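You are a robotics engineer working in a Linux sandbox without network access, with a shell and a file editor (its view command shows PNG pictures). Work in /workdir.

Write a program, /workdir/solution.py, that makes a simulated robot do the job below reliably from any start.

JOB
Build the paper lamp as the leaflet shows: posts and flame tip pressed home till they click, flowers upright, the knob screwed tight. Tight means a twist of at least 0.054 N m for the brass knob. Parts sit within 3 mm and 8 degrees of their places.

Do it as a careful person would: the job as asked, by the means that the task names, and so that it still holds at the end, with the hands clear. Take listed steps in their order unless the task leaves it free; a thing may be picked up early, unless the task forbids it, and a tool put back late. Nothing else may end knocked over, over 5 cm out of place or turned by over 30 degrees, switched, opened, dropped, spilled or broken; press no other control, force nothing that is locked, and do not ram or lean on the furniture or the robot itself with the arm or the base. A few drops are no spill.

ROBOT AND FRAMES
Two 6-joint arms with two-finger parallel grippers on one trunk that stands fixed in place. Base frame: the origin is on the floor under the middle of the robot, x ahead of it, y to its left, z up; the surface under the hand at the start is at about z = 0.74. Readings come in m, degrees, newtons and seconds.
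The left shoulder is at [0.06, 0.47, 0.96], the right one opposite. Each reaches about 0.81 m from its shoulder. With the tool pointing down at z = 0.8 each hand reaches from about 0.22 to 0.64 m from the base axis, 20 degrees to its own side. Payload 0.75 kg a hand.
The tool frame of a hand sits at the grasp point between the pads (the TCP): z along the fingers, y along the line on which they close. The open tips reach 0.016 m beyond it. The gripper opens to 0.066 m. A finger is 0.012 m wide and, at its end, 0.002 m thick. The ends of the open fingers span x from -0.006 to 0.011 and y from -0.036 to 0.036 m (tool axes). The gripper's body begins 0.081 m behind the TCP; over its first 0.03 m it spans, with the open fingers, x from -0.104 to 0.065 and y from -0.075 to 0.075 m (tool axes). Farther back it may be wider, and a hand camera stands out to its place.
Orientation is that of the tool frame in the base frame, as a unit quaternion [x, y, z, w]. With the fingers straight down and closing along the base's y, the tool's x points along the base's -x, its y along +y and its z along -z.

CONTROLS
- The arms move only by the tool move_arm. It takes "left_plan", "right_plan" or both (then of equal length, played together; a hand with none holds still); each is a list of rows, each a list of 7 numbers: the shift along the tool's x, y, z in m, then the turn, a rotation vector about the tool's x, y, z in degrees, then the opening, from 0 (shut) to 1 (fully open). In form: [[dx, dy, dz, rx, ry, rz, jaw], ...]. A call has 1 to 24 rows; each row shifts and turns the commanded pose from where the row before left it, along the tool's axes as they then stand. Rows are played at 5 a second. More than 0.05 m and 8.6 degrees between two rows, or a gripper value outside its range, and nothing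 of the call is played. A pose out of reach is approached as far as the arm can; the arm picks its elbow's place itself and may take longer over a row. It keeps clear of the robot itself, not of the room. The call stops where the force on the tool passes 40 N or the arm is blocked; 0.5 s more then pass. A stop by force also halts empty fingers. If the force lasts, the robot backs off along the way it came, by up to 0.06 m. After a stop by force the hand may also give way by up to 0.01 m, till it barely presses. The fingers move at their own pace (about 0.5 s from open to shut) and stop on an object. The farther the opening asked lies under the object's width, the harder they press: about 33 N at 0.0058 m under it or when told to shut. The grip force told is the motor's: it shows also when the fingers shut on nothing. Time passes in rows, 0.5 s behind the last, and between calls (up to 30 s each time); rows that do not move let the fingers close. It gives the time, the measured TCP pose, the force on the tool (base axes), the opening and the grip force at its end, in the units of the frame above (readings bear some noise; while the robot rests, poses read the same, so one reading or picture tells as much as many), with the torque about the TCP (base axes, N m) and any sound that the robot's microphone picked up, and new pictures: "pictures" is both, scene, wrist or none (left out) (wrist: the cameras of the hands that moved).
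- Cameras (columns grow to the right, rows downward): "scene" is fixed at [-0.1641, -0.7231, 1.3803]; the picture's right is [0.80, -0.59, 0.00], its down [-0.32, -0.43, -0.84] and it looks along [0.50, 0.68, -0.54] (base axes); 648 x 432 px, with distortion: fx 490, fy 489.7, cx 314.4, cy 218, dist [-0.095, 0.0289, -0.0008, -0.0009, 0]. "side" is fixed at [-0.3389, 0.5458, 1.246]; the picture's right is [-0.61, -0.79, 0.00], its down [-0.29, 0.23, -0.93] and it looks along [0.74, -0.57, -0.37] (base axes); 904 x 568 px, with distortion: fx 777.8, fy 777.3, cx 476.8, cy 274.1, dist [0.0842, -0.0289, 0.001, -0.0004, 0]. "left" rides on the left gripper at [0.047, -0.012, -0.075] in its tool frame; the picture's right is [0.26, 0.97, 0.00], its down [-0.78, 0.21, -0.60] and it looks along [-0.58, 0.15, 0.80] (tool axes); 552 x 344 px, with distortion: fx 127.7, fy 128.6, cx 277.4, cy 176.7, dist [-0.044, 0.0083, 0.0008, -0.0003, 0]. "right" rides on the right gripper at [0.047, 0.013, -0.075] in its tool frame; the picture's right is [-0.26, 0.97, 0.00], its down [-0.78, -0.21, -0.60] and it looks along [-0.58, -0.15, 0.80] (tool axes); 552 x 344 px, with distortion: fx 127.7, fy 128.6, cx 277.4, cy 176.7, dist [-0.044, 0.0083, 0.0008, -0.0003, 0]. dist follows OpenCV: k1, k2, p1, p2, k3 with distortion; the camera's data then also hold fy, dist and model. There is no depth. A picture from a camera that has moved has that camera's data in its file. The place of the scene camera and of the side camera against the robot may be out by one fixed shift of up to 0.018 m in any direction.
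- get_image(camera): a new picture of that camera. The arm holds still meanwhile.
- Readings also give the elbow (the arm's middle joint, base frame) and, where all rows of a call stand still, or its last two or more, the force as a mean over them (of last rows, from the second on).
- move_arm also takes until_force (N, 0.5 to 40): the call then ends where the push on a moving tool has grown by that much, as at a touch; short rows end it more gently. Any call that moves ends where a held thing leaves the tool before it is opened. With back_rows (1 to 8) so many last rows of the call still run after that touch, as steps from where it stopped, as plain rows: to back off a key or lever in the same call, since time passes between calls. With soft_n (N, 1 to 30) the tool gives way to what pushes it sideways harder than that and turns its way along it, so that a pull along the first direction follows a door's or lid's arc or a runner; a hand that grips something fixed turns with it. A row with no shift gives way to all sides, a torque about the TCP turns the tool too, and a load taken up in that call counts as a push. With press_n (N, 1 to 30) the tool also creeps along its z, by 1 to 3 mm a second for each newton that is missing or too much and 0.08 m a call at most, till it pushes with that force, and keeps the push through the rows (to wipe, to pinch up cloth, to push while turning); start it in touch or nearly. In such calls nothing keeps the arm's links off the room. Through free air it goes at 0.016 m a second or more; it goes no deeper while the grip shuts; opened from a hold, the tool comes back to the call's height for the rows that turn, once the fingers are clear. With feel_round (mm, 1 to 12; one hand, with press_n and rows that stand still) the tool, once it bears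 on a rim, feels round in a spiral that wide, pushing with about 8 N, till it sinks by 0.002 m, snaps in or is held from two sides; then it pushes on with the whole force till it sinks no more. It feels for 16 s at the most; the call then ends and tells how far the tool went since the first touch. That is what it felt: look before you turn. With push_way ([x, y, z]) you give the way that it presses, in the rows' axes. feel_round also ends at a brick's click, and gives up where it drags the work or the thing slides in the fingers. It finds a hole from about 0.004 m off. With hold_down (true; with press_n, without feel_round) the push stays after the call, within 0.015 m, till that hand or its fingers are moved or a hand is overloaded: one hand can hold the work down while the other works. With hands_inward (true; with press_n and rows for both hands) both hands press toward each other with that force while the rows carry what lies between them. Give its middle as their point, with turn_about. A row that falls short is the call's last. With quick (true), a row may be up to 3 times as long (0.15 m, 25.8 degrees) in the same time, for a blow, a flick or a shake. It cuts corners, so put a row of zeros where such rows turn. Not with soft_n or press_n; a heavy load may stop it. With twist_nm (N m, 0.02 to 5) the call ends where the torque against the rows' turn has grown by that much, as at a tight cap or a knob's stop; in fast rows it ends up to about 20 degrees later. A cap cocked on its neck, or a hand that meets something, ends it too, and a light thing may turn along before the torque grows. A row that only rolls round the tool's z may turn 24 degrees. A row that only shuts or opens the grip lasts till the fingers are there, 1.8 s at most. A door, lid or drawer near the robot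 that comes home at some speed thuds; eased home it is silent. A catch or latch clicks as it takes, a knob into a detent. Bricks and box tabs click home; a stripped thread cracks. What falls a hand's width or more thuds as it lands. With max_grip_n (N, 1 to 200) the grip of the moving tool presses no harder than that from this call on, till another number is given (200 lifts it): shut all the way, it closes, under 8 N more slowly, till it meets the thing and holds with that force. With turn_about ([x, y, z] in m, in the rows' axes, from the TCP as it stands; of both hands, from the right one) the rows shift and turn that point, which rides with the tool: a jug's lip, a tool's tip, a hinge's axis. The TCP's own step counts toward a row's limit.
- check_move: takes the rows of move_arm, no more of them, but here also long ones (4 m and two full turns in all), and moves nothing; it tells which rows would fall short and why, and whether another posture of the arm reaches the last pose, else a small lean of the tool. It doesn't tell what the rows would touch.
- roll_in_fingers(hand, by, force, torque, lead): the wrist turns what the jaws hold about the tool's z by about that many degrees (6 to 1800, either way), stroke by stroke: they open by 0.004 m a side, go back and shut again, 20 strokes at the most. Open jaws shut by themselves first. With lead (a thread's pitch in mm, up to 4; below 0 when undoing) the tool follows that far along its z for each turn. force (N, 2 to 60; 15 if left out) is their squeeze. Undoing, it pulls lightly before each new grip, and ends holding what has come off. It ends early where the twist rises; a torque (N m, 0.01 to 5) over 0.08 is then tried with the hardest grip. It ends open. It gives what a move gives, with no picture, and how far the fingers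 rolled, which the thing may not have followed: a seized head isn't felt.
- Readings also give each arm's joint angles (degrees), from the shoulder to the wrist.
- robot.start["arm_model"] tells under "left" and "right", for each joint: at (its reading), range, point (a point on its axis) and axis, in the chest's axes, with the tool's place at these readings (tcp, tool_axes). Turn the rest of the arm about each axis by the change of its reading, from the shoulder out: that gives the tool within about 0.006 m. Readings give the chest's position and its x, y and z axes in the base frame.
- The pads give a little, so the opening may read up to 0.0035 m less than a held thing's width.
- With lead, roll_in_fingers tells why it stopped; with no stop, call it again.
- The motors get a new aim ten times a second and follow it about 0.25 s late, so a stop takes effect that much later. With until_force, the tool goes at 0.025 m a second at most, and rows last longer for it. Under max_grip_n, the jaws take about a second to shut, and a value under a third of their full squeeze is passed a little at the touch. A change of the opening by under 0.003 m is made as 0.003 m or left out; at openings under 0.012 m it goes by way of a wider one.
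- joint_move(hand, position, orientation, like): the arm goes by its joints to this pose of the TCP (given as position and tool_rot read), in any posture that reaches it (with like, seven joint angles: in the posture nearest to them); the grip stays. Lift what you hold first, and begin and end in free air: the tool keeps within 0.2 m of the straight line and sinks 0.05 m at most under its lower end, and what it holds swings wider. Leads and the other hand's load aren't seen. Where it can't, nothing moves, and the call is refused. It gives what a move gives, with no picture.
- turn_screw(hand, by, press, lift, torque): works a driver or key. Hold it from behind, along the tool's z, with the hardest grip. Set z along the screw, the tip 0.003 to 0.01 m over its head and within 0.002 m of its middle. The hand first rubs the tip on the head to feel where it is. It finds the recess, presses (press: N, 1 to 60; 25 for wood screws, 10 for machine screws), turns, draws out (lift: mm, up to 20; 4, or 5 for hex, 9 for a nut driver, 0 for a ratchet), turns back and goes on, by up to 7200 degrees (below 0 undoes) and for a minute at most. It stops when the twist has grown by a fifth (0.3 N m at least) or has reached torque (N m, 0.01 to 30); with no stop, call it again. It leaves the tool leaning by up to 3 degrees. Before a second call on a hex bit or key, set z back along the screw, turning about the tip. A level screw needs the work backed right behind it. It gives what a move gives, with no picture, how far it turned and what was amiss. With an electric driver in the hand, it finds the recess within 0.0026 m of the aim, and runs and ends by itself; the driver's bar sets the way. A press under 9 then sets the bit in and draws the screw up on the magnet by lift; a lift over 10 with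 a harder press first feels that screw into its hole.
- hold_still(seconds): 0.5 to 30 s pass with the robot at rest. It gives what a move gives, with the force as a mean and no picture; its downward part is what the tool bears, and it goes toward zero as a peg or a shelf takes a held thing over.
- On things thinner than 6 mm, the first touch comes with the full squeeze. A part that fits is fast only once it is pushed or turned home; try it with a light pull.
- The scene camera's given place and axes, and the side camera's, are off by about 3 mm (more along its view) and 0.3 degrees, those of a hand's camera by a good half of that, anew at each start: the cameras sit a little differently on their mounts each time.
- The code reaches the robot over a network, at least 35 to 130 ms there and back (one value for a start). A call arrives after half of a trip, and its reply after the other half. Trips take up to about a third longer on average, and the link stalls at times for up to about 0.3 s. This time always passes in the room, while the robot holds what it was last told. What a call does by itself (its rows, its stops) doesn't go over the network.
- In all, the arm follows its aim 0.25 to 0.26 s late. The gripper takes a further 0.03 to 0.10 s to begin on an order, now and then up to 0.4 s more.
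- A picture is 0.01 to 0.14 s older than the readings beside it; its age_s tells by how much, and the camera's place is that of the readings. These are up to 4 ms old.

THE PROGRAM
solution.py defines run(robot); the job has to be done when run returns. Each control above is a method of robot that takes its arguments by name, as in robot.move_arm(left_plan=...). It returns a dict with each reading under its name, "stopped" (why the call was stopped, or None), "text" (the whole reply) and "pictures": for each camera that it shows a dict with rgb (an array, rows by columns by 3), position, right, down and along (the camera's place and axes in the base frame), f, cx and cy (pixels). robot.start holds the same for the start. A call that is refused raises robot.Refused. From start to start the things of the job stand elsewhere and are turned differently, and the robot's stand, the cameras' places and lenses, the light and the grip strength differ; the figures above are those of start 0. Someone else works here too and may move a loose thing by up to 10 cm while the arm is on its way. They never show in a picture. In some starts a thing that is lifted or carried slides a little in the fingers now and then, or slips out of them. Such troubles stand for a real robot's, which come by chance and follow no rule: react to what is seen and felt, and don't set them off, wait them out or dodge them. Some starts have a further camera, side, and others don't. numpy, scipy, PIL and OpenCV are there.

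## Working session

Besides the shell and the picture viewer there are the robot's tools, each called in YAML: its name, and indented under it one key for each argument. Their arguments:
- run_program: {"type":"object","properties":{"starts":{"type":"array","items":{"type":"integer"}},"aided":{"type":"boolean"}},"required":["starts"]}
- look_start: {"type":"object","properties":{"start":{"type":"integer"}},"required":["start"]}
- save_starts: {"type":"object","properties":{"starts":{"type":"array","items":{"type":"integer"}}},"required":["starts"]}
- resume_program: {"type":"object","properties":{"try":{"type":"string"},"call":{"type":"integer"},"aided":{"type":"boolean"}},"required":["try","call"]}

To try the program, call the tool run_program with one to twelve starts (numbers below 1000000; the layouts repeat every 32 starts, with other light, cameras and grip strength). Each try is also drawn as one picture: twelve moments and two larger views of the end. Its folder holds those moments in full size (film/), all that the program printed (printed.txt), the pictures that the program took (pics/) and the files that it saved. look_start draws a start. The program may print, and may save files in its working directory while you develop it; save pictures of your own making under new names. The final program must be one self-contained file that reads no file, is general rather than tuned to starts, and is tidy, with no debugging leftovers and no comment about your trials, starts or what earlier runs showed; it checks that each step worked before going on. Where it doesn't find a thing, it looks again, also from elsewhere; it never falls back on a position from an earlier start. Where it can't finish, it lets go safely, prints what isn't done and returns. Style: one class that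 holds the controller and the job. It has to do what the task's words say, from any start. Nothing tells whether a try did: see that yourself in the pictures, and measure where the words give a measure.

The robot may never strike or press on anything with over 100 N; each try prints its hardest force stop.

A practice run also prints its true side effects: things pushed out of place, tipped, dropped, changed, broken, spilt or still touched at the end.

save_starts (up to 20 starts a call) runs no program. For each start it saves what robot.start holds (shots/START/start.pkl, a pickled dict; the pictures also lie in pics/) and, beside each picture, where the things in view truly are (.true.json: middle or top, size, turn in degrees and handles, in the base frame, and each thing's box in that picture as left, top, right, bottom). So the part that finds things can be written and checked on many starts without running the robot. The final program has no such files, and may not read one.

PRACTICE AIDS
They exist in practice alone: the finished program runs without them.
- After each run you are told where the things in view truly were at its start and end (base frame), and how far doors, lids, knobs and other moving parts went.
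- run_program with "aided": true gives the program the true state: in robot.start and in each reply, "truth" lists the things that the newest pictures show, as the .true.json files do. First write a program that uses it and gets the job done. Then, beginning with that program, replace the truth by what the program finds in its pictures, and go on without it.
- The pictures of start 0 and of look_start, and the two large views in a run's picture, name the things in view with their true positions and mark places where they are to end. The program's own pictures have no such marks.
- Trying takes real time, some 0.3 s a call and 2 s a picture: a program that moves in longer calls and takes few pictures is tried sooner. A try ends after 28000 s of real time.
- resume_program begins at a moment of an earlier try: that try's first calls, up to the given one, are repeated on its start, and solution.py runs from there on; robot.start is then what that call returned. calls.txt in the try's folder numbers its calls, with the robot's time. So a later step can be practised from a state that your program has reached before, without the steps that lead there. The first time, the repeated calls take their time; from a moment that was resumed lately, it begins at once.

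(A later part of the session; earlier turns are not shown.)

run_program:
  starts: [26,167,200,205,210,215,219,224]

```text
start 26: the program ran to its end; ended at 1536 s after 1157 calls; force stops 0; side effects: none; picture: runs/045_start26/film.png
truly, at the start (base frame, m): battery candle middle [0.444, -0.005, 0.773], turned -174.0 degrees; paper pane middle [0.585, 0.185, 0.815], turned 0.0 degrees; paper pane middle [0.585, 0.233, 0.815], turned 0.0 degrees; paper pane middle [0.585, 0.281, 0.815], turned 0.0 degrees; paper pane middle [0.585, 0.329, 0.815], turned 0.0 degrees; lattice lid middle [0.492, -0.313, 0.758], turned -179.0 degrees; flame tip middle [0.587, 0.395, 0.757], turned -175.0 degrees; grooved post middle [0.445, -0.139, 0.766], turned -141.0 degrees; grooved post middle [0.493, -0.139, 0.766], turned -141.0 degrees; grooved post middle [0.541, -0.139, 0.766], turned -141.0 degrees; grooved post middle [0.589, -0.139, 0.766], turned -141.0 degrees; brass knob middle [0.469, 0.072, 0.759], turned -71.0 degrees; lamp base middle [0.57, 0.05, 0.762], turned -90.0 degrees; grey craft board middle [0.535, 0.05, 0.758], turned -90.0 degrees; calculator clear button middle [0.691, 0.24, 0.756], slid to -0.0 (shut 0.0, open 0.002); calculator zero button middle [0.691, 0.213, 0.756], slid to -0.0 (shut 0.0, open 0.002)
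truly, at the end (base frame, m): battery candle middle [0.482, 0.017, 0.795], turned -133.0 degrees; paper pane middle [0.484, 0.066, 0.835], turned -1.0 degrees; paper pane middle [0.532, 0.016, 0.835], turned -91.0 degrees; paper pane middle [0.616, 0.281, 0.829], turned 0.0 degrees; paper pane middle [0.585, 0.329, 0.815], turned 0.0 degrees; lattice lid middle [0.492, -0.313, 0.758], turned -179.0 degrees; flame tip middle [0.482, 0.017, 0.83], turned -144.0 degrees; grooved post middle [0.432, -0.032, 0.834], turned 1.0 degrees; grooved post middle [0.533, 0.066, 0.834], turned 177.0 degrees; grooved post middle [0.532, -0.034, 0.834], turned 91.0 degrees; grooved post middle [0.433, 0.068, 0.834], turned 178.0 degrees; brass knob middle [0.456, 0.139, 0.76], turned 130.0 degrees; washers drawer middle [0.531, -0.654, 1.083], slid to 0.0 (shut 0.0, open 0.095); spares drawer middle [0.531, -0.654, 1.024], slid to 0.0 (shut 0.0, open 0.095); cells drawer middle [0.531, -0.654, 1.142], slid to -0.0 (shut 0.0, open 0.095)
truly, parts that move: calculator clear button slides from 0 (shut) to 2 (open) mm: -0 at the start, -0 to -0 on the way, -0 at the end; calculator zero button slides from 0 (shut) to 2 (open) mm: -0 at the start, -0 to -0 on the way, -0 at the end; top desk drawer slides from 0 (shut) to 364 (open) mm: 0 at the start, 0 to 0 on the way, 0 at the end; spares drawer slides from 0 (shut) to 95 (open) mm: 0 at the start, 0 to 0 on the way, 0 at the end; cash box left dial turns from 0 (shut) to 324 (open) degrees: 0 at the start, 0 to 0 on the way, 0 at the end; calculator plus button slides from 0 (shut) to 2 (open) mm: -0 at the start, -0 to -0 on the way, -0 at the end; washers drawer slides from 0 (shut) to 95 (open) mm: 0 at the start, 0 to 0 on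 the way, 0 at the end; cells drawer slides from 0 (shut) to 95 (open) mm: -0 at the start, -0 to -0 on the way, -0 at the end
Trouble: the pane 3 has slipped out of the fingers.
Trouble: the pane 3 is not to be found.
Trouble: the pane 3 is not to be found.
Trouble: the pane 3 is not to be found.
Trouble: the pane 3 is not to be found.
Trouble: the pane 3 is not to be found.
GAVE UP the pane 3 is not to be found

start 167: the program ran to its end; ended at 1691 s after 1362 calls; force stops 0; side effects: none; picture: runs/045_start167/film.png
truly, at the start (base frame, m): battery candle middle [0.363, -0.031, 0.773], turned -81.0 degrees; paper pane middle [0.485, 0.135, 0.815], turned 0.0 degrees; paper pane middle [0.485, 0.183, 0.815], turned 0.0 degrees; paper pane middle [0.485, 0.231, 0.815], turned 0.0 degrees; paper pane middle [0.485, 0.279, 0.815], turned 0.0 degrees; lattice lid middle [0.494, -0.421, 0.758], turned 78.0 degrees; flame tip middle [0.384, 0.212, 0.757], turned 47.0 degrees; grooved post middle [0.345, -0.189, 0.766], turned -147.0 degrees; grooved post middle [0.393, -0.189, 0.766], turned -147.0 degrees; grooved post middle [0.441, -0.189, 0.766], turned -147.0 degrees; grooved post middle [0.489, -0.189, 0.766], turned -147.0 degrees; brass knob middle [0.316, 0.248, 0.759], turned -168.0 degrees; calculator clear button middle [0.591, 0.19, 0.756], slid to -0.0 (shut 0.0, open 0.002); grey craft board middle [0.435, 0.0, 0.758], turned -90.0 degrees; calculator zero button middle [0.591, 0.163, 0.756], slid to -0.0 (shut 0.0, open 0.002); lamp base middle [0.47, 0.0, 0.762], turned -90.0 degrees
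truly, at the end (base frame, m): battery candle middle [0.472, -0.006, 0.795], turned -126.0 degrees; paper pane middle [0.475, 0.045, 0.835], turned -4.0 degrees; paper pane middle [0.521, -0.009, 0.835], turned -94.0 degrees; paper pane middle [0.468, -0.055, 0.835], turned 176.0 degrees; paper pane middle [0.422, -0.002, 0.835], turned -94.0 degrees; lattice lid middle [0.472, -0.005, 0.912], turned 85.0 degrees; flame tip middle [0.472, -0.006, 0.83], turned 133.0 degrees; grooved post middle [0.418, -0.051, 0.834], turned -2.0 degrees; grooved post middle [0.525, 0.041, 0.834], turned 173.0 degrees; grooved post middle [0.425, 0.048, 0.834], turned -4.0 degrees; grooved post middle [0.518, -0.059, 0.834], turned 85.0 degrees; brass knob middle [0.472, -0.005, 0.924], turned 89.0 degrees; washers drawer middle [0.431, -0.704, 1.083], slid to 0.0 (shut 0.0, open 0.095); spares drawer middle [0.431, -0.704, 1.024], slid to 0.0 (shut 0.0, open 0.095); cells drawer middle [0.431, -0.704, 1.142], slid to -0.0 (shut 0.0, open 0.095); folded glasses middle [0.46, -0.559, 0.761], turned -2.0 degrees
truly, parts that move: calculator clear button slides from 0 (shut) to 2 (open) mm: -0 at the start, -0 to -0 on the way, -0 at the end; calculator zero button slides from 0 (shut) to 2 (open) mm: -0 at the start, -0 to -0 on the way, -0 at the end; calculator equals button slides from 0 (shut) to 2 (open) mm: -0 at the start, -0 to -0 on the way, -0 at the end; wind-up radio crank turns from 0 (shut) to 360 (open) degrees: -0 at the start, -0 to -0 on the way, -0 at the end; wind-up radio mode switch slides from 0 (shut) to 16 (open) mm: 0 at the start, 0 to 0 on the way, 0 at the end; calculator plus button slides from 0 (shut) to 2 (open) mm: -0 at the start, -0 to -0 on the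 way, -0 at the end; spares drawer slides from 0 (shut) to 95 (open) mm: 0 at the start, 0 to 0 on the way, 0 at the end; cash box left dial turns from 0 (shut) to 324 (open) degrees: 0 at the start, 0 to 0 on the way, 0 at the end
Trouble: the candle has slipped out of the fingers.
Trouble: the flame has slipped out of the fingers.
Trouble: the post 3 has swung round in the fingers.
Trouble: the post 3 has swung round in the fingers.
Trouble: the pane 3 has slipped out of the fingers.
Trouble: the pane 4 has slipped out of the fingers.
Trouble: the lid has slipped out of the fingers.
Trouble: the knob has slipped out of the fingers.
The knob is tight, with about 0.15 N m.

start 200: the program ran to its end; ended at 1110 s after 886 calls; force stops 0; side effects: none; picture: runs/045_start200/film.png
truly, at the start (base frame, m): battery candle middle [0.391, 0.033, 0.773], turned -105.0 degrees; paper pane middle [0.485, 0.035, 0.815], turned 0.0 degrees; paper pane middle [0.485, 0.083, 0.815], turned 0.0 degrees; paper pane middle [0.485, 0.131, 0.815], turned 0.0 degrees; paper pane middle [0.485, 0.179, 0.815], turned 0.0 degrees; lattice lid middle [0.378, -0.471, 0.758], turned 62.0 degrees; flame tip middle [0.323, -0.152, 0.757], turned 127.0 degrees; grooved post middle [0.345, -0.289, 0.766], turned -144.0 degrees; grooved post middle [0.393, -0.289, 0.766], turned -144.0 degrees; grooved post middle [0.441, -0.289, 0.766], turned -144.0 degrees; grooved post middle [0.489, -0.289, 0.766], turned -144.0 degrees; brass knob middle [0.302, 0.22, 0.751], turned -104.0 degrees; lamp base middle [0.47, -0.1, 0.762], turned -90.0 degrees; grey craft board middle [0.435, -0.1, 0.758], turned -90.0 degrees; lamp leaflet middle [0.669, -0.328, 0.873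], turned -90.0 degrees; calculator zero button middle [0.591, 0.064, 0.756], slid to -0.0 (shut 0.0, open 0.002)
truly, at the end (base frame, m): battery candle middle [0.47, -0.103, 0.795], turned -144.0 degrees; paper pane middle [0.469, -0.053, 0.835], turned -179.0 degrees; paper pane middle [0.52, -0.102, 0.835], turned -89.0 degrees; paper pane middle [0.471, -0.153, 0.835], turned -179.0 degrees; paper pane middle [0.42, -0.104, 0.835], turned -89.0 degrees; lattice lid middle [0.471, -0.105, 0.921], turned 0.0 degrees; flame tip middle [0.47, -0.103, 0.83], turned 154.0 degrees; grooved post middle [0.421, -0.154, 0.834], turned 92.0 degrees; grooved post middle [0.519, -0.052, 0.834], turned 2.0 degrees; grooved post middle [0.419, -0.054, 0.834], turned 1.0 degrees; grooved post middle [0.521, -0.152, 0.834], turned 89.0 degrees; brass knob middle [0.471, -0.105, 0.939], turned -1.0 degrees; wind-up radio middle [0.5, 0.457, 0.782], turned -91.0 degrees; washers drawer middle [0.431, -0.804, 1.083], slid to 0.0 (shut 0.0, open 0.095); spares drawer middle [0.431, -0.804, 1.024], slid to 0.0 (shut 0.0, open 0.095); cells drawer middle [0.431, -0.804, 1.142], slid to -0.0 (shut 0.0, open 0.095)
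truly, parts that move: calculator zero button slides from 0 (shut) to 2 (open) mm: -0 at the start, -0 to -0 on the way, -0 at the end; calculator plus button slides from 0 (shut) to 2 (open) mm: -0 at the start, -0 to -0 on the way, -0 at the end; spares drawer slides from 0 (shut) to 95 (open) mm: 0 at the start, 0 to 0 on the way, 0 at the end; cash box left dial turns from 0 (shut) to 324 (open) degrees: 0 at the start, 0 to 0 on the way, 0 at the end; calculator equals button slides from 0 (shut) to 2 (open) mm: -0 at the start, -0 to -0 on the way, -0 at the end; washers drawer slides from 0 (shut) to 95 (open) mm: 0 at the start, 0 to 0 on the way, 0 at the end; wind-up radio crank turns from 0 (shut) to 360 (open) degrees: -0 at the start, -0 to -0 on the way, -0 at the end; wind-up radio mode switch slides from 0 (shut) to 16 (open) mm: 0 at the start, 0 to 0 on the way, 0 at the end
Trouble: the flame has slipped out of the fingers.
Trouble: the post 4 has slipped out of the fingers.
Trouble: the pane 1 has slipped out of the fingers.
Trouble: the pane 2 has slipped out of the fingers.
Trouble: the pane 3 has slipped out of the fingers.
Trouble: the lid has slipped out of the fingers.
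Trouble: the knob has slipped out of the fingers.
Trouble: the lamp is not where it was.
Trouble: the lamp is not where it was.
Trouble: the lamp is not where it was.
Trouble: the lamp is not where it was.
Trouble: the lamp is not where it was.
GAVE UP the lamp is not where it was

start 205: the program ran to its end; ended at 1137 s after 880 calls; force stops 0; side effects: none; picture: runs/045_start205/film.png
truly, at the start (base frame, m): battery candle middle [0.401, -0.003, 0.773], turned -60.0 degrees; paper pane middle [0.535, 0.185, 0.815], turned 0.0 degrees; paper pane middle [0.535, 0.233, 0.815], turned 0.0 degrees; paper pane middle [0.535, 0.281, 0.815], turned 0.0 degrees; paper pane middle [0.535, 0.329, 0.815], turned 0.0 degrees; lattice lid middle [0.482, -0.368, 0.758], turned -64.0 degrees; flame tip middle [0.421, 0.085, 0.757], turned -50.0 degrees; grooved post middle [0.395, -0.139, 0.766], turned -145.0 degrees; grooved post middle [0.443, -0.139, 0.766], turned -145.0 degrees; grooved post middle [0.491, -0.139, 0.766], turned -145.0 degrees; grooved post middle [0.539, -0.139, 0.766], turned -145.0 degrees; brass knob middle [0.438, 0.406, 0.759], turned -46.0 degrees; lamp base middle [0.52, 0.05, 0.762], turned -90.0 degrees; grey craft board middle [0.485, 0.05, 0.758], turned -90.0 degrees; lamp leaflet middle [0.729, -0.18, 0.873], turned -90.0 degrees; calculator zero button middle [0.641, 0.214, 0.756], slid to -0.0 (shut 0.0, open 0.002)
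truly, at the end (base frame, m): battery candle middle [0.434, 0.05, 0.795], turned -81.0 degrees; paper pane middle [0.434, 0.1, 0.835], turned 1.0 degrees; paper pane middle [0.484, 0.051, 0.835], turned -89.0 degrees; paper pane middle [0.436, 0.0, 0.835], turned 1.0 degrees; paper pane middle [0.385, 0.05, 0.835], turned -89.0 degrees; lattice lid middle [0.435, 0.05, 0.912], turned -90.0 degrees; flame tip middle [0.434, 0.05, 0.83], turned -170.0 degrees; grooved post middle [0.485, 0.001, 0.834], turned 92.0 degrees; grooved post middle [0.385, 0.0, 0.834], turned 3.0 degrees; grooved post middle [0.484, 0.101, 0.834], turned 92.0 degrees; grooved post middle [0.384, 0.1, 0.834], turned 179.0 degrees; brass knob middle [0.435, 0.05, 0.924], turned -6.0 degrees; washers drawer middle [0.481, -0.654, 1.083], slid to 0.0 (shut 0.0, open 0.095); spares drawer middle [0.481, -0.654, 1.024], slid to 0.0 (shut 0.0, open 0.095); cells drawer middle [0.481, -0.654, 1.142], slid to -0.0 (shut 0.0, open 0.095); folded glasses middle [0.449, -0.56, 0.761], turned 27.0 degrees
truly, parts that move: calculator zero button slides from 0 (shut) to 2 (open) mm: -0 at the start, -0 to -0 on the way, -0 at the end; spares drawer slides from 0 (shut) to 95 (open) mm: 0 at the start, 0 to 0 on the way, 0 at the end; cash box left dial turns from 0 (shut) to 324 (open) degrees: 0 at the start, 0 to 0 on the way, 0 at the end; calculator plus button slides from 0 (shut) to 2 (open) mm: -0 at the start, -0 to -0 on the way, -0 at the end; calculator equals button slides from 0 (shut) to 2 (open) mm: -0 at the start, -0 to -0 on the way, -0 at the end; wind-up radio crank turns from 0 (shut) to 360 (open) degrees: -0 at the start, -0 to -0 on the way, -0 at the end; wind-up radio mode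 switch slides from 0 (shut) to 16 (open) mm: 0 at the start, 0 to 0 on the way, 0 at the end; calculator clear button slides from 0 (shut) to 2 (open) mm: -0 at the start, -0 to -0 on the way, -0 at the end
Trouble: the pane 2 has slipped out of the fingers.
Trouble: the pane 4 has slipped out of the fingers.
The knob is tight, with about 0.17 N m.

start 210: the program ran to its end; ended at 1260 s after 967 calls; force stops 0; side effects: none; picture: runs/045_start210/film.png
truly, at the start (base frame, m): battery candle middle [0.351, -0.006, 0.773], turned -14.0 degrees; paper pane middle [0.485, 0.085, 0.815], turned 0.0 degrees; paper pane middle [0.485, 0.133, 0.815], turned 0.0 degrees; paper pane middle [0.485, 0.181, 0.815], turned 0.0 degrees; paper pane middle [0.485, 0.229, 0.815], turned 0.0 degrees; lattice lid middle [0.478, -0.449, 0.758], turned -14.0 degrees; flame tip middle [0.297, -0.007, 0.748], turned -141.0 degrees; grooved post middle [0.345, -0.239, 0.766], turned -149.0 degrees; grooved post middle [0.393, -0.239, 0.766], turned -149.0 degrees; grooved post middle [0.441, -0.239, 0.766], turned -149.0 degrees; grooved post middle [0.489, -0.239, 0.766], turned -149.0 degrees; brass knob middle [0.395, 0.213, 0.759], turned -124.0 degrees; battery tester test button middle [0.615, 0.834, 0.76], slid to -0.0 (shut 0.0, open 0.002); rechargeable battery middle [0.625, 0.716, 0.747], turned 84.0 degrees; rechargeable battery middle [0.625, 0.692, 0.747], turned -92.0 degrees; wind-up radio crank middle [0.515, 0.488, 0.839], turned to -0.0 degrees (shut 0.0, open 360.0)
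truly, at the end (base frame, m): battery candle middle [0.471, -0.05, 0.795], turned -95.0 degrees; paper pane middle [0.471, 0.0, 0.835], turned 0.0 degrees; paper pane middle [0.521, -0.051, 0.835], turned -90.0 degrees; paper pane middle [0.471, -0.101, 0.835], turned 180.0 degrees; paper pane middle [0.421, -0.051, 0.835], turned -90.0 degrees; lattice lid middle [0.47, -0.051, 0.912], turned -1.0 degrees; flame tip middle [0.471, -0.05, 0.829], turned -117.0 degrees; grooved post middle [0.42, -0.1, 0.834], turned 91.0 degrees; grooved post middle [0.521, -0.001, 0.834], turned 92.0 degrees; grooved post middle [0.52, -0.101, 0.834], turned 92.0 degrees; grooved post middle [0.421, -0.001, 0.834], turned 2.0 degrees; brass knob middle [0.47, -0.051, 0.924], turned 113.0 degrees; bunch of keys middle [0.379, 0.511, 0.743], turned 3.0 degrees; wind-up radio crank middle [0.515, 0.488, 0.839], turned to -0.0 degrees (shut 0.0, open 360.0); wind-up radio mode switch middle [0.479, 0.492, 0.771], slid to 0.0 (shut 0.0, open 0.016); washers drawer middle [0.431, -0.754, 1.083], slid to 0.0 (shut 0.0, open 0.095)
truly, parts that move: battery tester test button slides from 0 (shut) to 2 (open) mm: -0 at the start, -0 to -0 on the way, -0 at the end; wind-up radio crank turns from 0 (shut) to 360 (open) degrees: -0 at the start, -0 to -0 on the way, -0 at the end; wind-up radio mode switch slides from 0 (shut) to 16 (open) mm: 0 at the start, 0 to 0 on the way, 0 at the end; spares drawer slides from 0 (shut) to 95 (open) mm: 0 at the start, 0 to 0 on the way, 0 at the end; top desk drawer slides from 0 (shut) to 364 (open) mm: 0 at the start, 0 to 0 on the way, 0 at the end; calculator three button slides from 0 (shut) to 2 (open) mm: -0 at the start, -0 to -0 on the way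, -0 at the end; calculator plus button slides from 0 (shut) to 2 (open) mm: -0 at the start, -0 to -0 on the way, -0 at the end; calculator equals button slides from 0 (shut) to 2 (open) mm: -0 at the start, -0 to -0 on the way, -0 at the end
Trouble: the flame has slipped out of the fingers.
Trouble: the pane 1 has slipped out of the fingers.
Trouble: the pane 4 has slipped out of the fingers.
Trouble: the lid has slipped out of the fingers.
The knob is tight, with about 0.20 N m.

start 215: the program ran to its end; ended at 1224 s after 938 calls; force stops 0; side effects: none; picture: runs/045_start215/film.png
truly, at the start (base frame, m): battery candle middle [0.413, -0.021, 0.773], turned -57.0 degrees; paper pane middle [0.535, 0.085, 0.815], turned 0.0 degrees; paper pane middle [0.535, 0.133, 0.815], turned 0.0 degrees; paper pane middle [0.535, 0.181, 0.815], turned 0.0 degrees; paper pane middle [0.535, 0.229, 0.815], turned 0.0 degrees; lattice lid middle [0.529, -0.433, 0.758], turned 136.0 degrees; flame tip middle [0.391, 0.201, 0.757], turned 138.0 degrees; grooved post middle [0.395, -0.239, 0.766], turned -151.0 degrees; grooved post middle [0.443, -0.239, 0.766], turned -151.0 degrees; grooved post middle [0.491, -0.239, 0.766], turned -151.0 degrees; grooved post middle [0.539, -0.239, 0.766], turned -151.0 degrees; brass knob middle [0.525, 0.301, 0.759], turned 38.0 degrees; lamp base middle [0.52, -0.05, 0.762], turned -90.0 degrees; grey craft board middle [0.485, -0.05, 0.758], turned -90.0 degrees; wind-up radio crank middle [0.548, 0.473, 0.839], turned to -0.0 degrees (shut 0.0, open 360.0); calculator clear button middle [0.641, 0.14, 0.756], slid to -0.0 (shut 0.0, open 0.002)
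truly, at the end (base frame, m): battery candle middle [0.439, -0.055, 0.795], turned -124.0 degrees; paper pane middle [0.44, -0.005, 0.835], turned 0.0 degrees; paper pane middle [0.49, -0.056, 0.835], turned -90.0 degrees; paper pane middle [0.44, -0.106, 0.835], turned 180.0 degrees; paper pane middle [0.389, -0.055, 0.835], turned -90.0 degrees; lattice lid middle [0.439, -0.056, 0.912], turned 180.0 degrees; flame tip middle [0.439, -0.055, 0.829], turned -117.0 degrees; grooved post middle [0.389, -0.106, 0.834], turned 92.0 degrees; grooved post middle [0.489, -0.006, 0.834], turned 91.0 degrees; grooved post middle [0.489, -0.106, 0.834], turned 91.0 degrees; grooved post middle [0.389, -0.006, 0.834], turned 2.0 degrees; brass knob middle [0.439, -0.056, 0.924], turned -43.0 degrees; bunch of keys middle [0.412, 0.543, 0.743], turned -5.0 degrees; wind-up radio crank middle [0.548, 0.473, 0.839], turned to -0.0 degrees (shut 0.0, open 360.0); wind-up radio mode switch middle [0.513, 0.481, 0.771], slid to 0.0 (shut 0.0, open 0.016); washers drawer middle [0.481, -0.754, 1.083], slid to 0.0 (shut 0.0, open 0.095)
truly, parts that move: wind-up radio crank turns from 0 (shut) to 360 (open) degrees: -0 at the start, -0 to -0 on the way, -0 at the end; calculator clear button slides from 0 (shut) to 2 (open) mm: -0 at the start, -0 to -0 on the way, -0 at the end; right pencil drawer slides from 0 (shut) to 300 (open) mm: 0 at the start, 0 to 0 on the way, 0 at the end; calculator plus button slides from 0 (shut) to 2 (open) mm: -0 at the start, -0 to -0 on the way, -0 at the end; spares drawer slides from 0 (shut) to 95 (open) mm: 0 at the start, 0 to 0 on the way, 0 at the end; wind-up radio mode switch slides from 0 (shut) to 16 (open) mm: 0 at the start, 0 to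 0 on the way, 0 at the end; washers drawer slides from 0 (shut) to 95 (open) mm: 0 at the start, 0 to 0 on the way, 0 at the end; calculator zero button slides from 0 (shut) to 2 (open) mm: -0 at the start, -0 to -0 on the way, -0 at the end
Trouble: the pane 2 has slipped out of the fingers.
Trouble: the knob has slipped out of the fingers.
The knob is tight, with about 0.22 N m.

start 219: the program ran to its end; ended at 1769 s after 1299 calls; force stops 0; side effects: none; picture: runs/045_start219/film.png
truly, at the start (base frame, m): battery candle middle [0.48, 0.131, 0.773], turned -35.0 degrees; paper pane middle [0.585, 0.085, 0.815], turned 0.0 degrees; paper pane middle [0.585, 0.133, 0.815], turned 0.0 degrees; paper pane middle [0.585, 0.181, 0.815], turned 0.0 degrees; paper pane middle [0.585, 0.229, 0.815], turned 0.0 degrees; lattice lid middle [0.475, -0.483, 0.758], turned 98.0 degrees; flame tip middle [0.422, 0.095, 0.757], turned 174.0 degrees; grooved post middle [0.445, -0.239, 0.766], turned -146.0 degrees; grooved post middle [0.493, -0.239, 0.766], turned -146.0 degrees; grooved post middle [0.541, -0.239, 0.766], turned -146.0 degrees; grooved post middle [0.589, -0.239, 0.766], turned -146.0 degrees; brass knob middle [0.614, 0.31, 0.759], turned -140.0 degrees; grey craft board middle [0.535, -0.05, 0.758], turned -90.0 degrees; lamp base middle [0.57, -0.05, 0.762], turned -90.0 degrees; calculator clear button middle [0.691, 0.14, 0.756], slid to -0.0 (shut 0.0, open 0.002); calculator zero button middle [0.691, 0.113, 0.756], slid to -0.0 (shut 0.0, open 0.002)
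truly, at the end (base frame, m): battery candle middle [0.486, -0.106, 0.8], turned -71.0 degrees; paper pane middle [0.505, -0.06, 0.84], turned 154.0 degrees; paper pane middle [0.528, -0.127, 0.844], turned -116.0 degrees; paper pane middle [0.462, -0.15, 0.84], turned 154.0 degrees; paper pane middle [0.439, -0.083, 0.836], turned -116.0 degrees; lattice lid middle [0.478, -0.102, 0.917], turned 65.0 degrees; flame tip middle [0.483, -0.105, 0.834], turned -154.0 degrees; grooved post middle [0.417, -0.128, 0.835], turned -23.0 degrees; grooved post middle [0.55, -0.081, 0.842], turned 66.0 degrees; grooved post middle [0.507, -0.171, 0.842], turned 66.0 degrees; grooved post middle [0.461, -0.038, 0.835], turned -23.0 degrees; brass knob middle [0.477, -0.102, 0.929], turned -88.0 degrees; bunch of keys middle [0.505, 0.522, 0.743], turned 24.0 degrees; washers drawer middle [0.531, -0.754, 1.083], slid to 0.0 (shut 0.0, open 0.095); wind-up radio crank middle [0.618, 0.493, 0.839], turned to -0.0 degrees (shut 0.0, open 360.0); spares drawer middle [0.531, -0.754, 1.024], slid to 0.0 (shut 0.0, open 0.095)
truly, parts that move: calculator clear button slides from 0 (shut) to 2 (open) mm: -0 at the start, -0 to -0 on the way, -0 at the end; calculator zero button slides from 0 (shut) to 2 (open) mm: -0 at the start, -0 to -0 on the way, -0 at the end; wind-up radio crank turns from 0 (shut) to 360 (open) degrees: -0 at the start, -0 to -0 on the way, -0 at the end; right pencil drawer slides from 0 (shut) to 300 (open) mm: 0 at the start, 0 to 0 on the way, 0 at the end; top desk drawer slides from 0 (shut) to 364 (open) mm: 0 at the start, 0 to 0 on the way, 0 at the end; spares drawer slides from 0 (shut) to 95 (open) mm: 0 at the start, 0 to 0 on the way, 0 at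 the end; calculator plus button slides from 0 (shut) to 2 (open) mm: -0 at the start, -0 to -0 on the way, -0 at the end; washers drawer slides from 0 (shut) to 95 (open) mm: 0 at the start, 0 to 0 on the way, 0 at the end
Trouble: the pane 2 has slipped out of the fingers.
Trouble: the right arm stopped: stopped in row 4 (right hand): the held thing left the tool; the commanded pose is now the measured one.
Trouble: the lamp is not where it was.
Trouble: the lamp is not to be found.
Trouble: the lamp is not to be found.
Trouble: the lamp is not to be found.
Trouble: the lamp is not to be found.
GAVE UP the lamp is not to be found

start 224: the program ran to its end; ended at 1229 s after 960 calls; force stops 0; side effects: none; picture: runs/045_start224/film.png
truly, at the start (base frame, m): battery candle middle [0.251, 0.036, 0.77], turned -8.0 degrees; paper pane middle [0.435, 0.135, 0.815], turned 0.0 degrees; paper pane middle [0.435, 0.183, 0.815], turned 0.0 degrees; paper pane middle [0.435, 0.231, 0.815], turned 0.0 degrees; paper pane middle [0.435, 0.279, 0.815], turned 0.0 degrees; lattice lid middle [0.431, -0.398, 0.758], turned 153.0 degrees; flame tip middle [0.267, 0.219, 0.757], turned 14.0 degrees; grooved post middle [0.295, -0.189, 0.766], turned -151.0 degrees; grooved post middle [0.343, -0.189, 0.766], turned -151.0 degrees; grooved post middle [0.391, -0.189, 0.766], turned -151.0 degrees; grooved post middle [0.439, -0.189, 0.766], turned -151.0 degrees; brass knob middle [0.395, 0.351, 0.759], turned 153.0 degrees; lamp base middle [0.42, 0.0, 0.762], turned -90.0 degrees; grey craft board middle [0.385, 0.0, 0.758], turned -90.0 degrees; calculator clear button middle [0.541, 0.19, 0.756], slid to -0.0 (shut 0.0, open 0.002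); calculator zero button middle [0.541, 0.163, 0.756], slid to -0.0 (shut 0.0, open 0.002)
truly, at the end (base frame, m): battery candle middle [0.418, 0.0, 0.795], turned -71.0 degrees; paper pane middle [0.419, 0.05, 0.835], turned 0.0 degrees; paper pane middle [0.469, 0.0, 0.835], turned -90.0 degrees; paper pane middle [0.419, -0.05, 0.835], turned 180.0 degrees; paper pane middle [0.369, 0.0, 0.835], turned -90.0 degrees; lattice lid middle [0.419, 0.0, 0.912], turned 0.0 degrees; flame tip middle [0.419, 0.0, 0.83], turned 152.0 degrees; grooved post middle [0.468, 0.05, 0.834], turned 91.0 degrees; grooved post middle [0.369, -0.05, 0.834], turned 0.0 degrees; grooved post middle [0.469, -0.05, 0.834], turned 93.0 degrees; grooved post middle [0.368, 0.05, 0.834], turned 2.0 degrees; brass knob middle [0.419, 0.0, 0.924], turned -7.0 degrees; wind-up radio crank middle [0.435, 0.517, 0.839], turned to -0.0 degrees (shut 0.0, open 360.0); washers drawer middle [0.381, -0.704, 1.083], slid to 0.0 (shut 0.0, open 0.095); spares drawer middle [0.381, -0.704, 1.024], slid to 0.0 (shut 0.0, open 0.095); cells drawer middle [0.381, -0.704, 1.142], slid to -0.0 (shut 0.0, open 0.095)
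truly, parts that move: calculator clear button slides from 0 (shut) to 2 (open) mm: -0 at the start, -0 to -0 on the way, -0 at the end; calculator zero button slides from 0 (shut) to 2 (open) mm: -0 at the start, -0 to -0 on the way, -0 at the end; wind-up radio crank turns from 0 (shut) to 360 (open) degrees: -0 at the start, -0 to -0 on the way, -0 at the end; wind-up radio mode switch slides from 0 (shut) to 16 (open) mm: 0 at the start, 0 to 0 on the way, 0 at the end; spares drawer slides from 0 (shut) to 95 (open) mm: 0 at the start, 0 to 0 on the way, 0 at the end; calculator plus button slides from 0 (shut) to 2 (open) mm: -0 at the start, -0 to -0 on the way, -0 at the end; calculator equals button slides from 0 (shut) to 2 (open) mm: -0 at the start, -0 to -0 on the way, -0 at the end; washers drawer slides from 0 (shut) to 95 (open) mm: 0 at the start, 0 to 0 on the way, 0 at the end
Trouble: the pane 4 has slipped out of the fingers.
Trouble: the knob has slipped out of the fingers.
The knob is tight, with about 0.16 N m.
```

```bash
cd /workdir && grep -n "route knob" runs/045_start200/log.txt runs/045_start219/log.txt; tail -n +$(grep -n "route knob" runs/045_start200/log.txt | tail -1 | cut -d: -f1) runs/045_start200/log.txt | grep -v "cells" | head -60 | cut -c9-170 | sed 's/  */ /g'
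```

```text
runs/045_start200/log.txt:569:[ 934.5 #758]    route knob 2.55 left left 50.0 50.0
runs/045_start219/log.txt:591:[ 911.8 #755]    route knob 2.7 right right 20.0 20.0
#758] route knob 2.55 left left 50.0 50.0
#762] look 169 left sure [ 0.02 0.67 -0.86 0.11 0.25 -0.03]
#762] take knob 0.61 85 [ 2.36 0.22 -0.08]
#766] gripped 0.0263 [ 0.41 0.31 -0.53]
#768] look 170 left sure [-0.33 -0.04 -0.29 0.14 -0.08 -0.03]
#768] grip 0.44 0.87 SLID [ 0.32 0.13 1.45]
#771] look 171 left sure [ 0.08 -0.09 -0.40 0.11 -0.09 0.02]
#771] lamp 0.88 1060 [ 0.10 -0.42 748.28] -0.0486
#771] grip 0.82 0.82 [-0.05 0.01 -0.15]
#773] lower [-1.32 -0.50 -3.83] [-3.8, 5.4, 1.7]
#774] look 172 left sure [-0.10 -0.40 -0.35 0.04 0.03 0.06]
#774] lamp 0.87 1018 [ -0.06 -0.53 748.35] -0.0358
#774] grip 0.9 0.9 [-0.10 0.13 -0.18]
#776] lower [ 0.13 -0.40 3.89] [-2.7, 2.4, 5.4]
#777] slide [ 0.22 -0.98 11.72] [-2.9, 3.5, 5.4]
#778] slide [ 0.69 -1.50 11.21] [3.4, -5.4, 7.7]
#779] slide [ 0.62 -1.23 11.20] [-1.2, 1.8, 6.4]
#780] slide [ 0.46 -0.90 11.22] [2.2, -3.6, 7.4]
#781] look 173 left sure [-0.28 -0.24 -0.44 0.09 0.00 0.00]
#781] lamp 0.85 970 [ 0.48 -0.29 748.40] -0.33
#781] grip 0.93 0.93 [-0.08 0.04 -0.20]
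#782] in [-0.44 -1.79 11.00]
#783] press 3 [-0.29 0.38 0.08] [0.4, -0.7, 4.1]
#784] started 3 [-2.18 -1.88 11.28]
#787] look 174 left UNSURE [-0.07 -0.10 -0.33 0.12 -0.08 -0.02]
#787] hangs 17.41 (0.8, 0.0) (0.8, 0.0) (0.82, 0.5)
#790] lower [-0.10 0.35 -3.12] [-4.4, 4.9, 1.2]
#791] look 175 left sure [-0.16 -0.18 -0.30 0.10 -0.05 -0.00]
#791] lamp 0.85 1010 [ 0.43 -0.38 748.50] -0.38
#791] grip 0.91 0.91 [-0.09 0.03 -0.21]
#793] lower [ 1.17 -0.50 3.66] [5.1, -4.6, 8.9]
#794] slide [-0.11 0.14 10.30] [-10.6, 15.0, 1.7]
#795] slide [-0.13 0.12 10.17] [-11.9, 15.5, 0.8]
#796] slide [-0.44 -0.27 8.09] [-7.2, 9.1, 4.8]
#797] look 176 left sure [-0.02 -0.10 -0.33 0.10 -0.05 -0.04]
#797] lamp 0.88 971 [ 1.34 -0.91 748.55] -0.36
#797] grip 0.85 0.85 [-0.06 -0.06 -0.27]
#798] in [-1.35 0.43 8.73]
#799] press 3 [ 0.32 1.22 -0.81] [7.8, -8.8, 6.3]
#800] started 3 [-1.03 2.39 8.16]
#804] look 177 left UNSURE [-0.25 -0.15 -0.21 0.11 -0.05 -0.01]
#804] hangs 15.25 (0.35, 0.7) (0.81, 7.6) (0.81, 7.6)
#809] look 178 left UNSURE [-0.18 0.01 -0.54 0.14 -0.04 -0.02]
#812] look 179 left sure [ 0.43 -0.16 -0.11 -0.01 -0.13 0.11]
#812] lamp 0.42 911 [ 1.16 -3.48 748.03] -0.22
#812] TROUBLE the lamp is not where it was
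#817] look 180 right sure [-0.00 0.05 0.23 0.16 -0.03 0.02]
#820] look 181 right sure [ 0.39 -0.32 -0.95 0.06 0.08 -0.04]
#823] look 182 right sure [-0.04 -0.82 -0.50 -0.01 -0.02 0.01]
#823] lamp 0.65 3239 [ 0.54 -2.40 747.84] 1.23
#824] look 183 right sure [-0.03 -0.11 -0.04 -0.02 0.00 0.05]
#827] look 184 right sure [-0.60 -0.25 0.08 0.05 0.08 0.01]
#827] lamp 0.56 1410 [ 0.07 -2.55 748.04] 1.16
#827] misfit knob 0.71 192 [ 1.10 -1.47 9.65] [ 1.05 -0.31 -0.00]
#830] look 185 right sure [-0.24 -0.27 -0.11 -0.04 -0.05 0.08]
#830] lamp 0.39 1075 [ 0.90 -2.02 748.25] -0.27
#830] TROUBLE the lamp is not where it was
#833] look 186 right sure [-0.21 -0.32 0.53 -0.12 0.01 -0.01]
#836] look 187 right sure [ 0.32 -0.50 0.16 -0.03 -0.25 0.08]
#841] look 188 right sure [ 0.03 -0.18 -0.79 0.07 0.04 -0.05]
```

```bash
cd /workdir && tail -n +$(grep -n "route knob" runs/045_start219/log.txt | tail -1 | cut -d: -f1) runs/045_start219/log.txt | grep -v "cells\|look" | head -120 | cut -c9-170 | sed 's/  */ /g'
```

```text
#755] route knob 2.7 right right 20.0 20.0
#761] take knob 0.88 107 [-0.05 -0.24 -0.15]
#764] gripped 0.0262 [ 1.41 0.39 -0.39]
#766] grip 0.9 0.9 [-0.05 -0.06 -0.04]
#771] lamp 0.84 867 [-85.34 -37.16 747.85] -10.46
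#771] grip 0.93 0.93 [-0.04 -0.10 -0.03]
#773] lower [ 0.32 -0.39 1.15] [0.9, 1.7, 4.2]
#774] lamp 0.81 911 [-85.27 -37.24 748.08] -10.46
#774] grip 0.82 0.82 [-0.13 -0.07 -0.12]
#776] lower [ 1.82 -0.85 2.82] [5.0, 4.8, 12.3]
#777] slide [ 1.57 -0.80 9.83] [-11.3, -9.9, 2.2]
#778] slide [ 1.80 -0.55 9.72] [-5.1, -6.7, 7.5]
#779] slide [ 1.60 -0.41 9.65] [-5.9, -6.4, 8.7]
#780] slide [ 1.58 -0.38 9.75] [-3.8, -4.0, 9.8]
#781] lamp 0.75 798 [-84.79 -37.01 748.06] -10.38
#781] grip 0.77 0.77 [-0.12 0.05 -0.10]
#782] in [ 1.25 -0.40 9.39]
#783] press 3 [-0.09 -0.10 0.01] [-1.0, -1.0, 5.6]
#785] started 9 [ 0.22 -0.14 6.95]
#789] hangs 12.37 (0.84, 5.8) (0.85, 5.9) (0.85, 6.0)
#797] lamp 0.75 1939 [-85.32 -37.11 748.11] -10.68
#797] misfit knob 0.87 214 [ 0.59 -0.57 -0.65] [-0.78 -0.67 0.00]
#801] lamp 0.8 1108 [-84.62 -37.10 748.03] -10.64
#801] knob 0.82 6.78
#804] lamp 0.74 865 [-84.84 -37.48 748.14] -10.56
#804] knob 0.77 6.49
#812] stroke 16 0.13 0.0608 12.2 0.0266
#815] lamp 0.79 995 [-85.60 -37.26 748.53] -11.0
#815] knob 0.79 6.26
#824] stroke 16 0.0715 0.0209 12.4 0.0266
#827] lamp 0.82 975 [-85.91 -37.20 748.50] -10.69
#827] knob 0.84 5.88
#837] stroke 16 0.0773 -0.0057 14.2 0.0266
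#840] lamp 0.8 905 [-85.81 -37.52 748.35] -10.74
#840] knob 0.77 5.39
#849] stroke 16 0.1 0.005 11.9 0.0266
#852] lamp 0.77 959 [-85.79 -38.22 748.51] -11.18
#852] knob 0.78 5.02
#863] stroke 16 0.0858 0.0168 11.9 0.0266
#866] lamp 0.77 963 [-85.23 -39.20 748.48] -11.91
#866] knob 0.76 4.65
#875] stroke 16 0.0531 0.011 15.1 0.0266
#878] lamp 0.77 955 [-84.81 -40.09 748.48] -12.65
#878] knob 0.79 4.26
#887] stroke 16 0.0521 -0.0296 12.1 0.0266
#890] lamp 0.78 962 [-83.68 -41.79 748.51] -14.13
#890] knob 0.75 3.82
#900] stroke 16 0.0445 0.0505 12.6 0.0266
#903] lamp 0.81 992 [-83.54 -42.29 748.62] -14.13
#903] knob 0.78 3.43
#912] stroke 16 0.0828 0.0602 12.5 0.0266
#915] lamp 0.76 929 [-83.62 -42.33 748.46] -14.22
#915] knob 0.72 3.04
#924] stroke 16 0.0829 0.0437 15.0 0.0266
#927] lamp 0.8 972 [-83.58 -42.45 748.61] -14.27
#927] knob 0.77 2.55
#936] stroke 16 0.1 0.0384 12.1 0.0266
#939] lamp 0.79 967 [-83.51 -42.68 748.56] -14.33
#939] knob 0.8 2.11
#948] stroke 16 0.0859 0.0155 11.7 0.0266
#951] lamp 0.76 935 [-83.37 -43.02 748.47] -14.7
#951] knob 0.75 1.68
#960] stroke 16 0.0241 0.0064 15.2 0.0266
#963] lamp 0.8 975 [-83.23 -43.20 748.59] -14.62
#963] knob 0.7 1.34
#975] stroke 16 0.28 0.23 12.2 0.0266
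#978] lamp 0.77 1019 [-82.86 -42.90 748.47] -15.05
#978] knob 0.75 0.92
#987] !! move_arm stopped in row 4 (right hand): the held thing left the tool; the commanded pose is now the measured one ['stopped in row 4 (right hand): the 
#987] TROUBLE the right arm stopped: stopped in row 4 (right hand): the held thing left the tool; the commanded pose is now the measured one
#994] lamp 0.26 663 [-87.69 -50.86 748.07] -20.03
#994] TROUBLE the lamp is not where it was
#1003] lamp 0.37 1895 [-92.53 -50.38 748.02] -21.25
#1003] lamp 0.4 2035 [-90.80 -51.35 748.22] -24.45
#1003] lamp 0.32 1667 [-88.63 -49.14 747.99] -12.28
#1018] lamp 0.39 480 [-84.52 -53.85 747.85] -23.8
#1018] lamp 0.29 880 [-220.18 94.37 748.09] 2.08
#1018] lamp 0.24 948 [-220.46 137.88 747.97] -0.66
#1036] lamp 0.35 2116 [-81.10 -48.27 748.64] -16.12
#1036] lamp 0.39 2182 [-87.11 -50.61 748.54] -23.3
#1036] lamp 0.39 2082 [-88.52 -50.43 748.44] -24.23
#1053] lamp 0.4 1420 [-78.78 -57.15 748.35] -21.73
#1053] lamp 0.24 1074 [-158.02 -13.05 748.32] -32.03
#1053] lamp 0.2 912 [-188.07 15.97 748.13] 27.14
#1068] lamp 0.37 3278 [-85.05 -49.12 748.22] -19.23
#1068] lamp 0.32 2629 [-86.77 -66.17 747.99] -29.95
#1068] lamp 0.33 2750 [-86.87 -69.99 748.00] -24.14
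#1068] TROUBLE the lamp is not to be found
#1077] lamp 0.36 1814 [-85.08 -50.28 748.33] -21.01
#1077] lamp 0.42 2064 [-91.11 -51.81 748.38] -24.25
#1077] lamp 0.33 1722 [-89.20 -49.40 748.08] -13.02
#1092] lamp 0.38 439 [-85.33 -53.35 747.98] -23.08
#1092] lamp 0.16 926 [-174.03 446.57 748.33] -35.08
#1092] lamp 0.18 1037 [-174.36 442.84 748.12] -43.77
#1110] lamp 0.35 2145 [-81.52 -47.62 748.58] -14.85
#1110] lamp 0.27 1525 [-81.70 -76.72 748.04] -42.73
#1110] lamp 0.38 2118 [-88.55 -50.70 748.57] -24.59
#1127] lamp 0.44 1549 [-80.82 -57.63 748.29] -23.35
#1127] lamp 0.26 1113 [-132.45 -20.22 748.11] -28.54
#1127] lamp 0.23 1011 [-152.25 -15.61 748.02] -38.1
#1144] lamp 0.37 3411 [-84.48 -47.32 748.47] -16.83
#1144] lamp 0.33 2688 [-86.90 -70.15 748.25] -24.29
#1144] lamp 0.28 2181 [-107.30 -63.35 748.06] 1.29
#1144] TROUBLE the lamp is not to be found
#1153] lamp 0.33 1723 [-86.96 -45.00 748.18] -16.85
#1153] lamp 0.4 2018 [-91.36 -51.85 748.44] -23.96
#1153] lamp 0.38 1894 [-92.92 -53.97 748.15] -26.04
#1167] lamp 0.39 467 [-85.15 -53.65 747.94] -23.39
#1167] lamp 0.24 948 [-220.29 138.90 748.28] -0.0741
#1167] lamp 0.24 974 [-220.46 138.03 748.06] 0.1
#1185] lamp 0.37 2148 [-82.22 -49.14 748.84] -17.76
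#1185] lamp 0.34 1940 [-86.93 -59.38 747.85] -32.32
#1185] lamp 0.39 2120 [-87.62 -50.44 748.55] -23.45
#1204] lamp 0.43 3377 [-84.80 -57.08 748.17] -20.08
#1204] lamp 0.25 2145 [-186.01 -38.54 747.86] -12.85
#1204] lamp 0.24 2224 [-184.04 -45.65 747.94] -9.22
#1221] lamp 0.34 3200 [-84.12 -44.24 748.12] -17.2
#1221] lamp 0.27 2177 [-88.53 -77.70 748.15] -30.76
#1221] lamp 0.25 2045 [-105.65 -65.36 747.78] 2.27
#1221] TROUBLE the lamp is not to be found
```

```bash
cd /workdir && for s in 167 205 210 215 224; do echo == $s; grep -B3 -A4 "started" runs/045_start$s/log.txt | grep -v "look" | cut -c9-150 | sed 's/  */ /g'; grep "misfit knob" runs/045_start$s/log.txt | cut -c9-150; done
```

```text
== 167
#1064] grip 0.54 0.82 SLID [-0.71 0.18 2.31]
#1065] in [-0.07 0.66 6.93]
#1066] press 3 [-0.00 0.09 0.00] [2.8, -4.9, 5.6]
#1068] started 5 [ 0.09 0.47 6.89]
#1071] hangs 13.24 (0.7, 6.0) (0.7, 6.2) (0.71, 6.4)
#1079]    misfit knob 0.72 175 [ 0.11 -0.16 -0.56] [-0.97  0.76 -0.00]
== 205
#658] grip 0.9 0.9 [ 0.03 -0.05 0.20]
#659] in [ 0.06 0.35 6.73]
#660] press 3 [-0.29 0.44 0.06] [-1.3, 0.6, 3.7]
#662] started 9 [ 0.35 1.00 6.82]
#666] hangs 12.3 (0.89, 5.9) (0.9, 5.9) (0.89, 5.9)
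#674]    misfit knob 0.82 209 [-0.15 -0.04 -0.93] [ 0.51  0.68 -0.00]
== 210
#719] grip 0.66 0.69 [-0.22 0.08 -0.29]
#720] in [-0.28 0.86 7.56]
#721] press 3 [-0.19 0.23 -0.12] [8.6, -9.9, 8.3]
#722] started 3 [-0.27 1.77 7.70]
#724] hangs 14.27 (0.8, 7.3) (0.8, 7.3) (0.79, 7.4)
#732]    misfit knob 0.92 241 [ 0.34 -0.56 -0.66] [-0.69 -0.19 -0.00]
== 215
#713] grip 0.79 0.79 [-0.08 0.06 0.03]
#714] in [-0.92 0.08 7.92]
#715] press 3 [-0.75 0.53 0.27] [-3.2, 3.3, 2.8]
#717] started 4 [-1.52 1.16 7.98]
#721] hangs 16.22 (0.41, 2.8) (0.66, 9.7) (0.66, 9.8)
#729]    misfit knob 0.91 229 [-0.35  0.07 -0.46] [ 0.52  1.50 -0.00]
== 224
#712] grip 0.88 0.88 [-0.23 -0.00 -0.08]
#713] in [ 0.21 -0.16 7.39]
#714] press 3 [-0.36 0.68 -0.98] [-3.5, 4.2, 1.3]
#716] started 7 [ 0.30 -0.05 6.14]
#718] hangs 12.01 (0.91, 5.7) (0.9, 5.7) (0.9, 5.8)
#726]    misfit knob 0.82 199 [ 0.69 -0.24 -0.41] [ 0.43 -0.11 -0.00]
```

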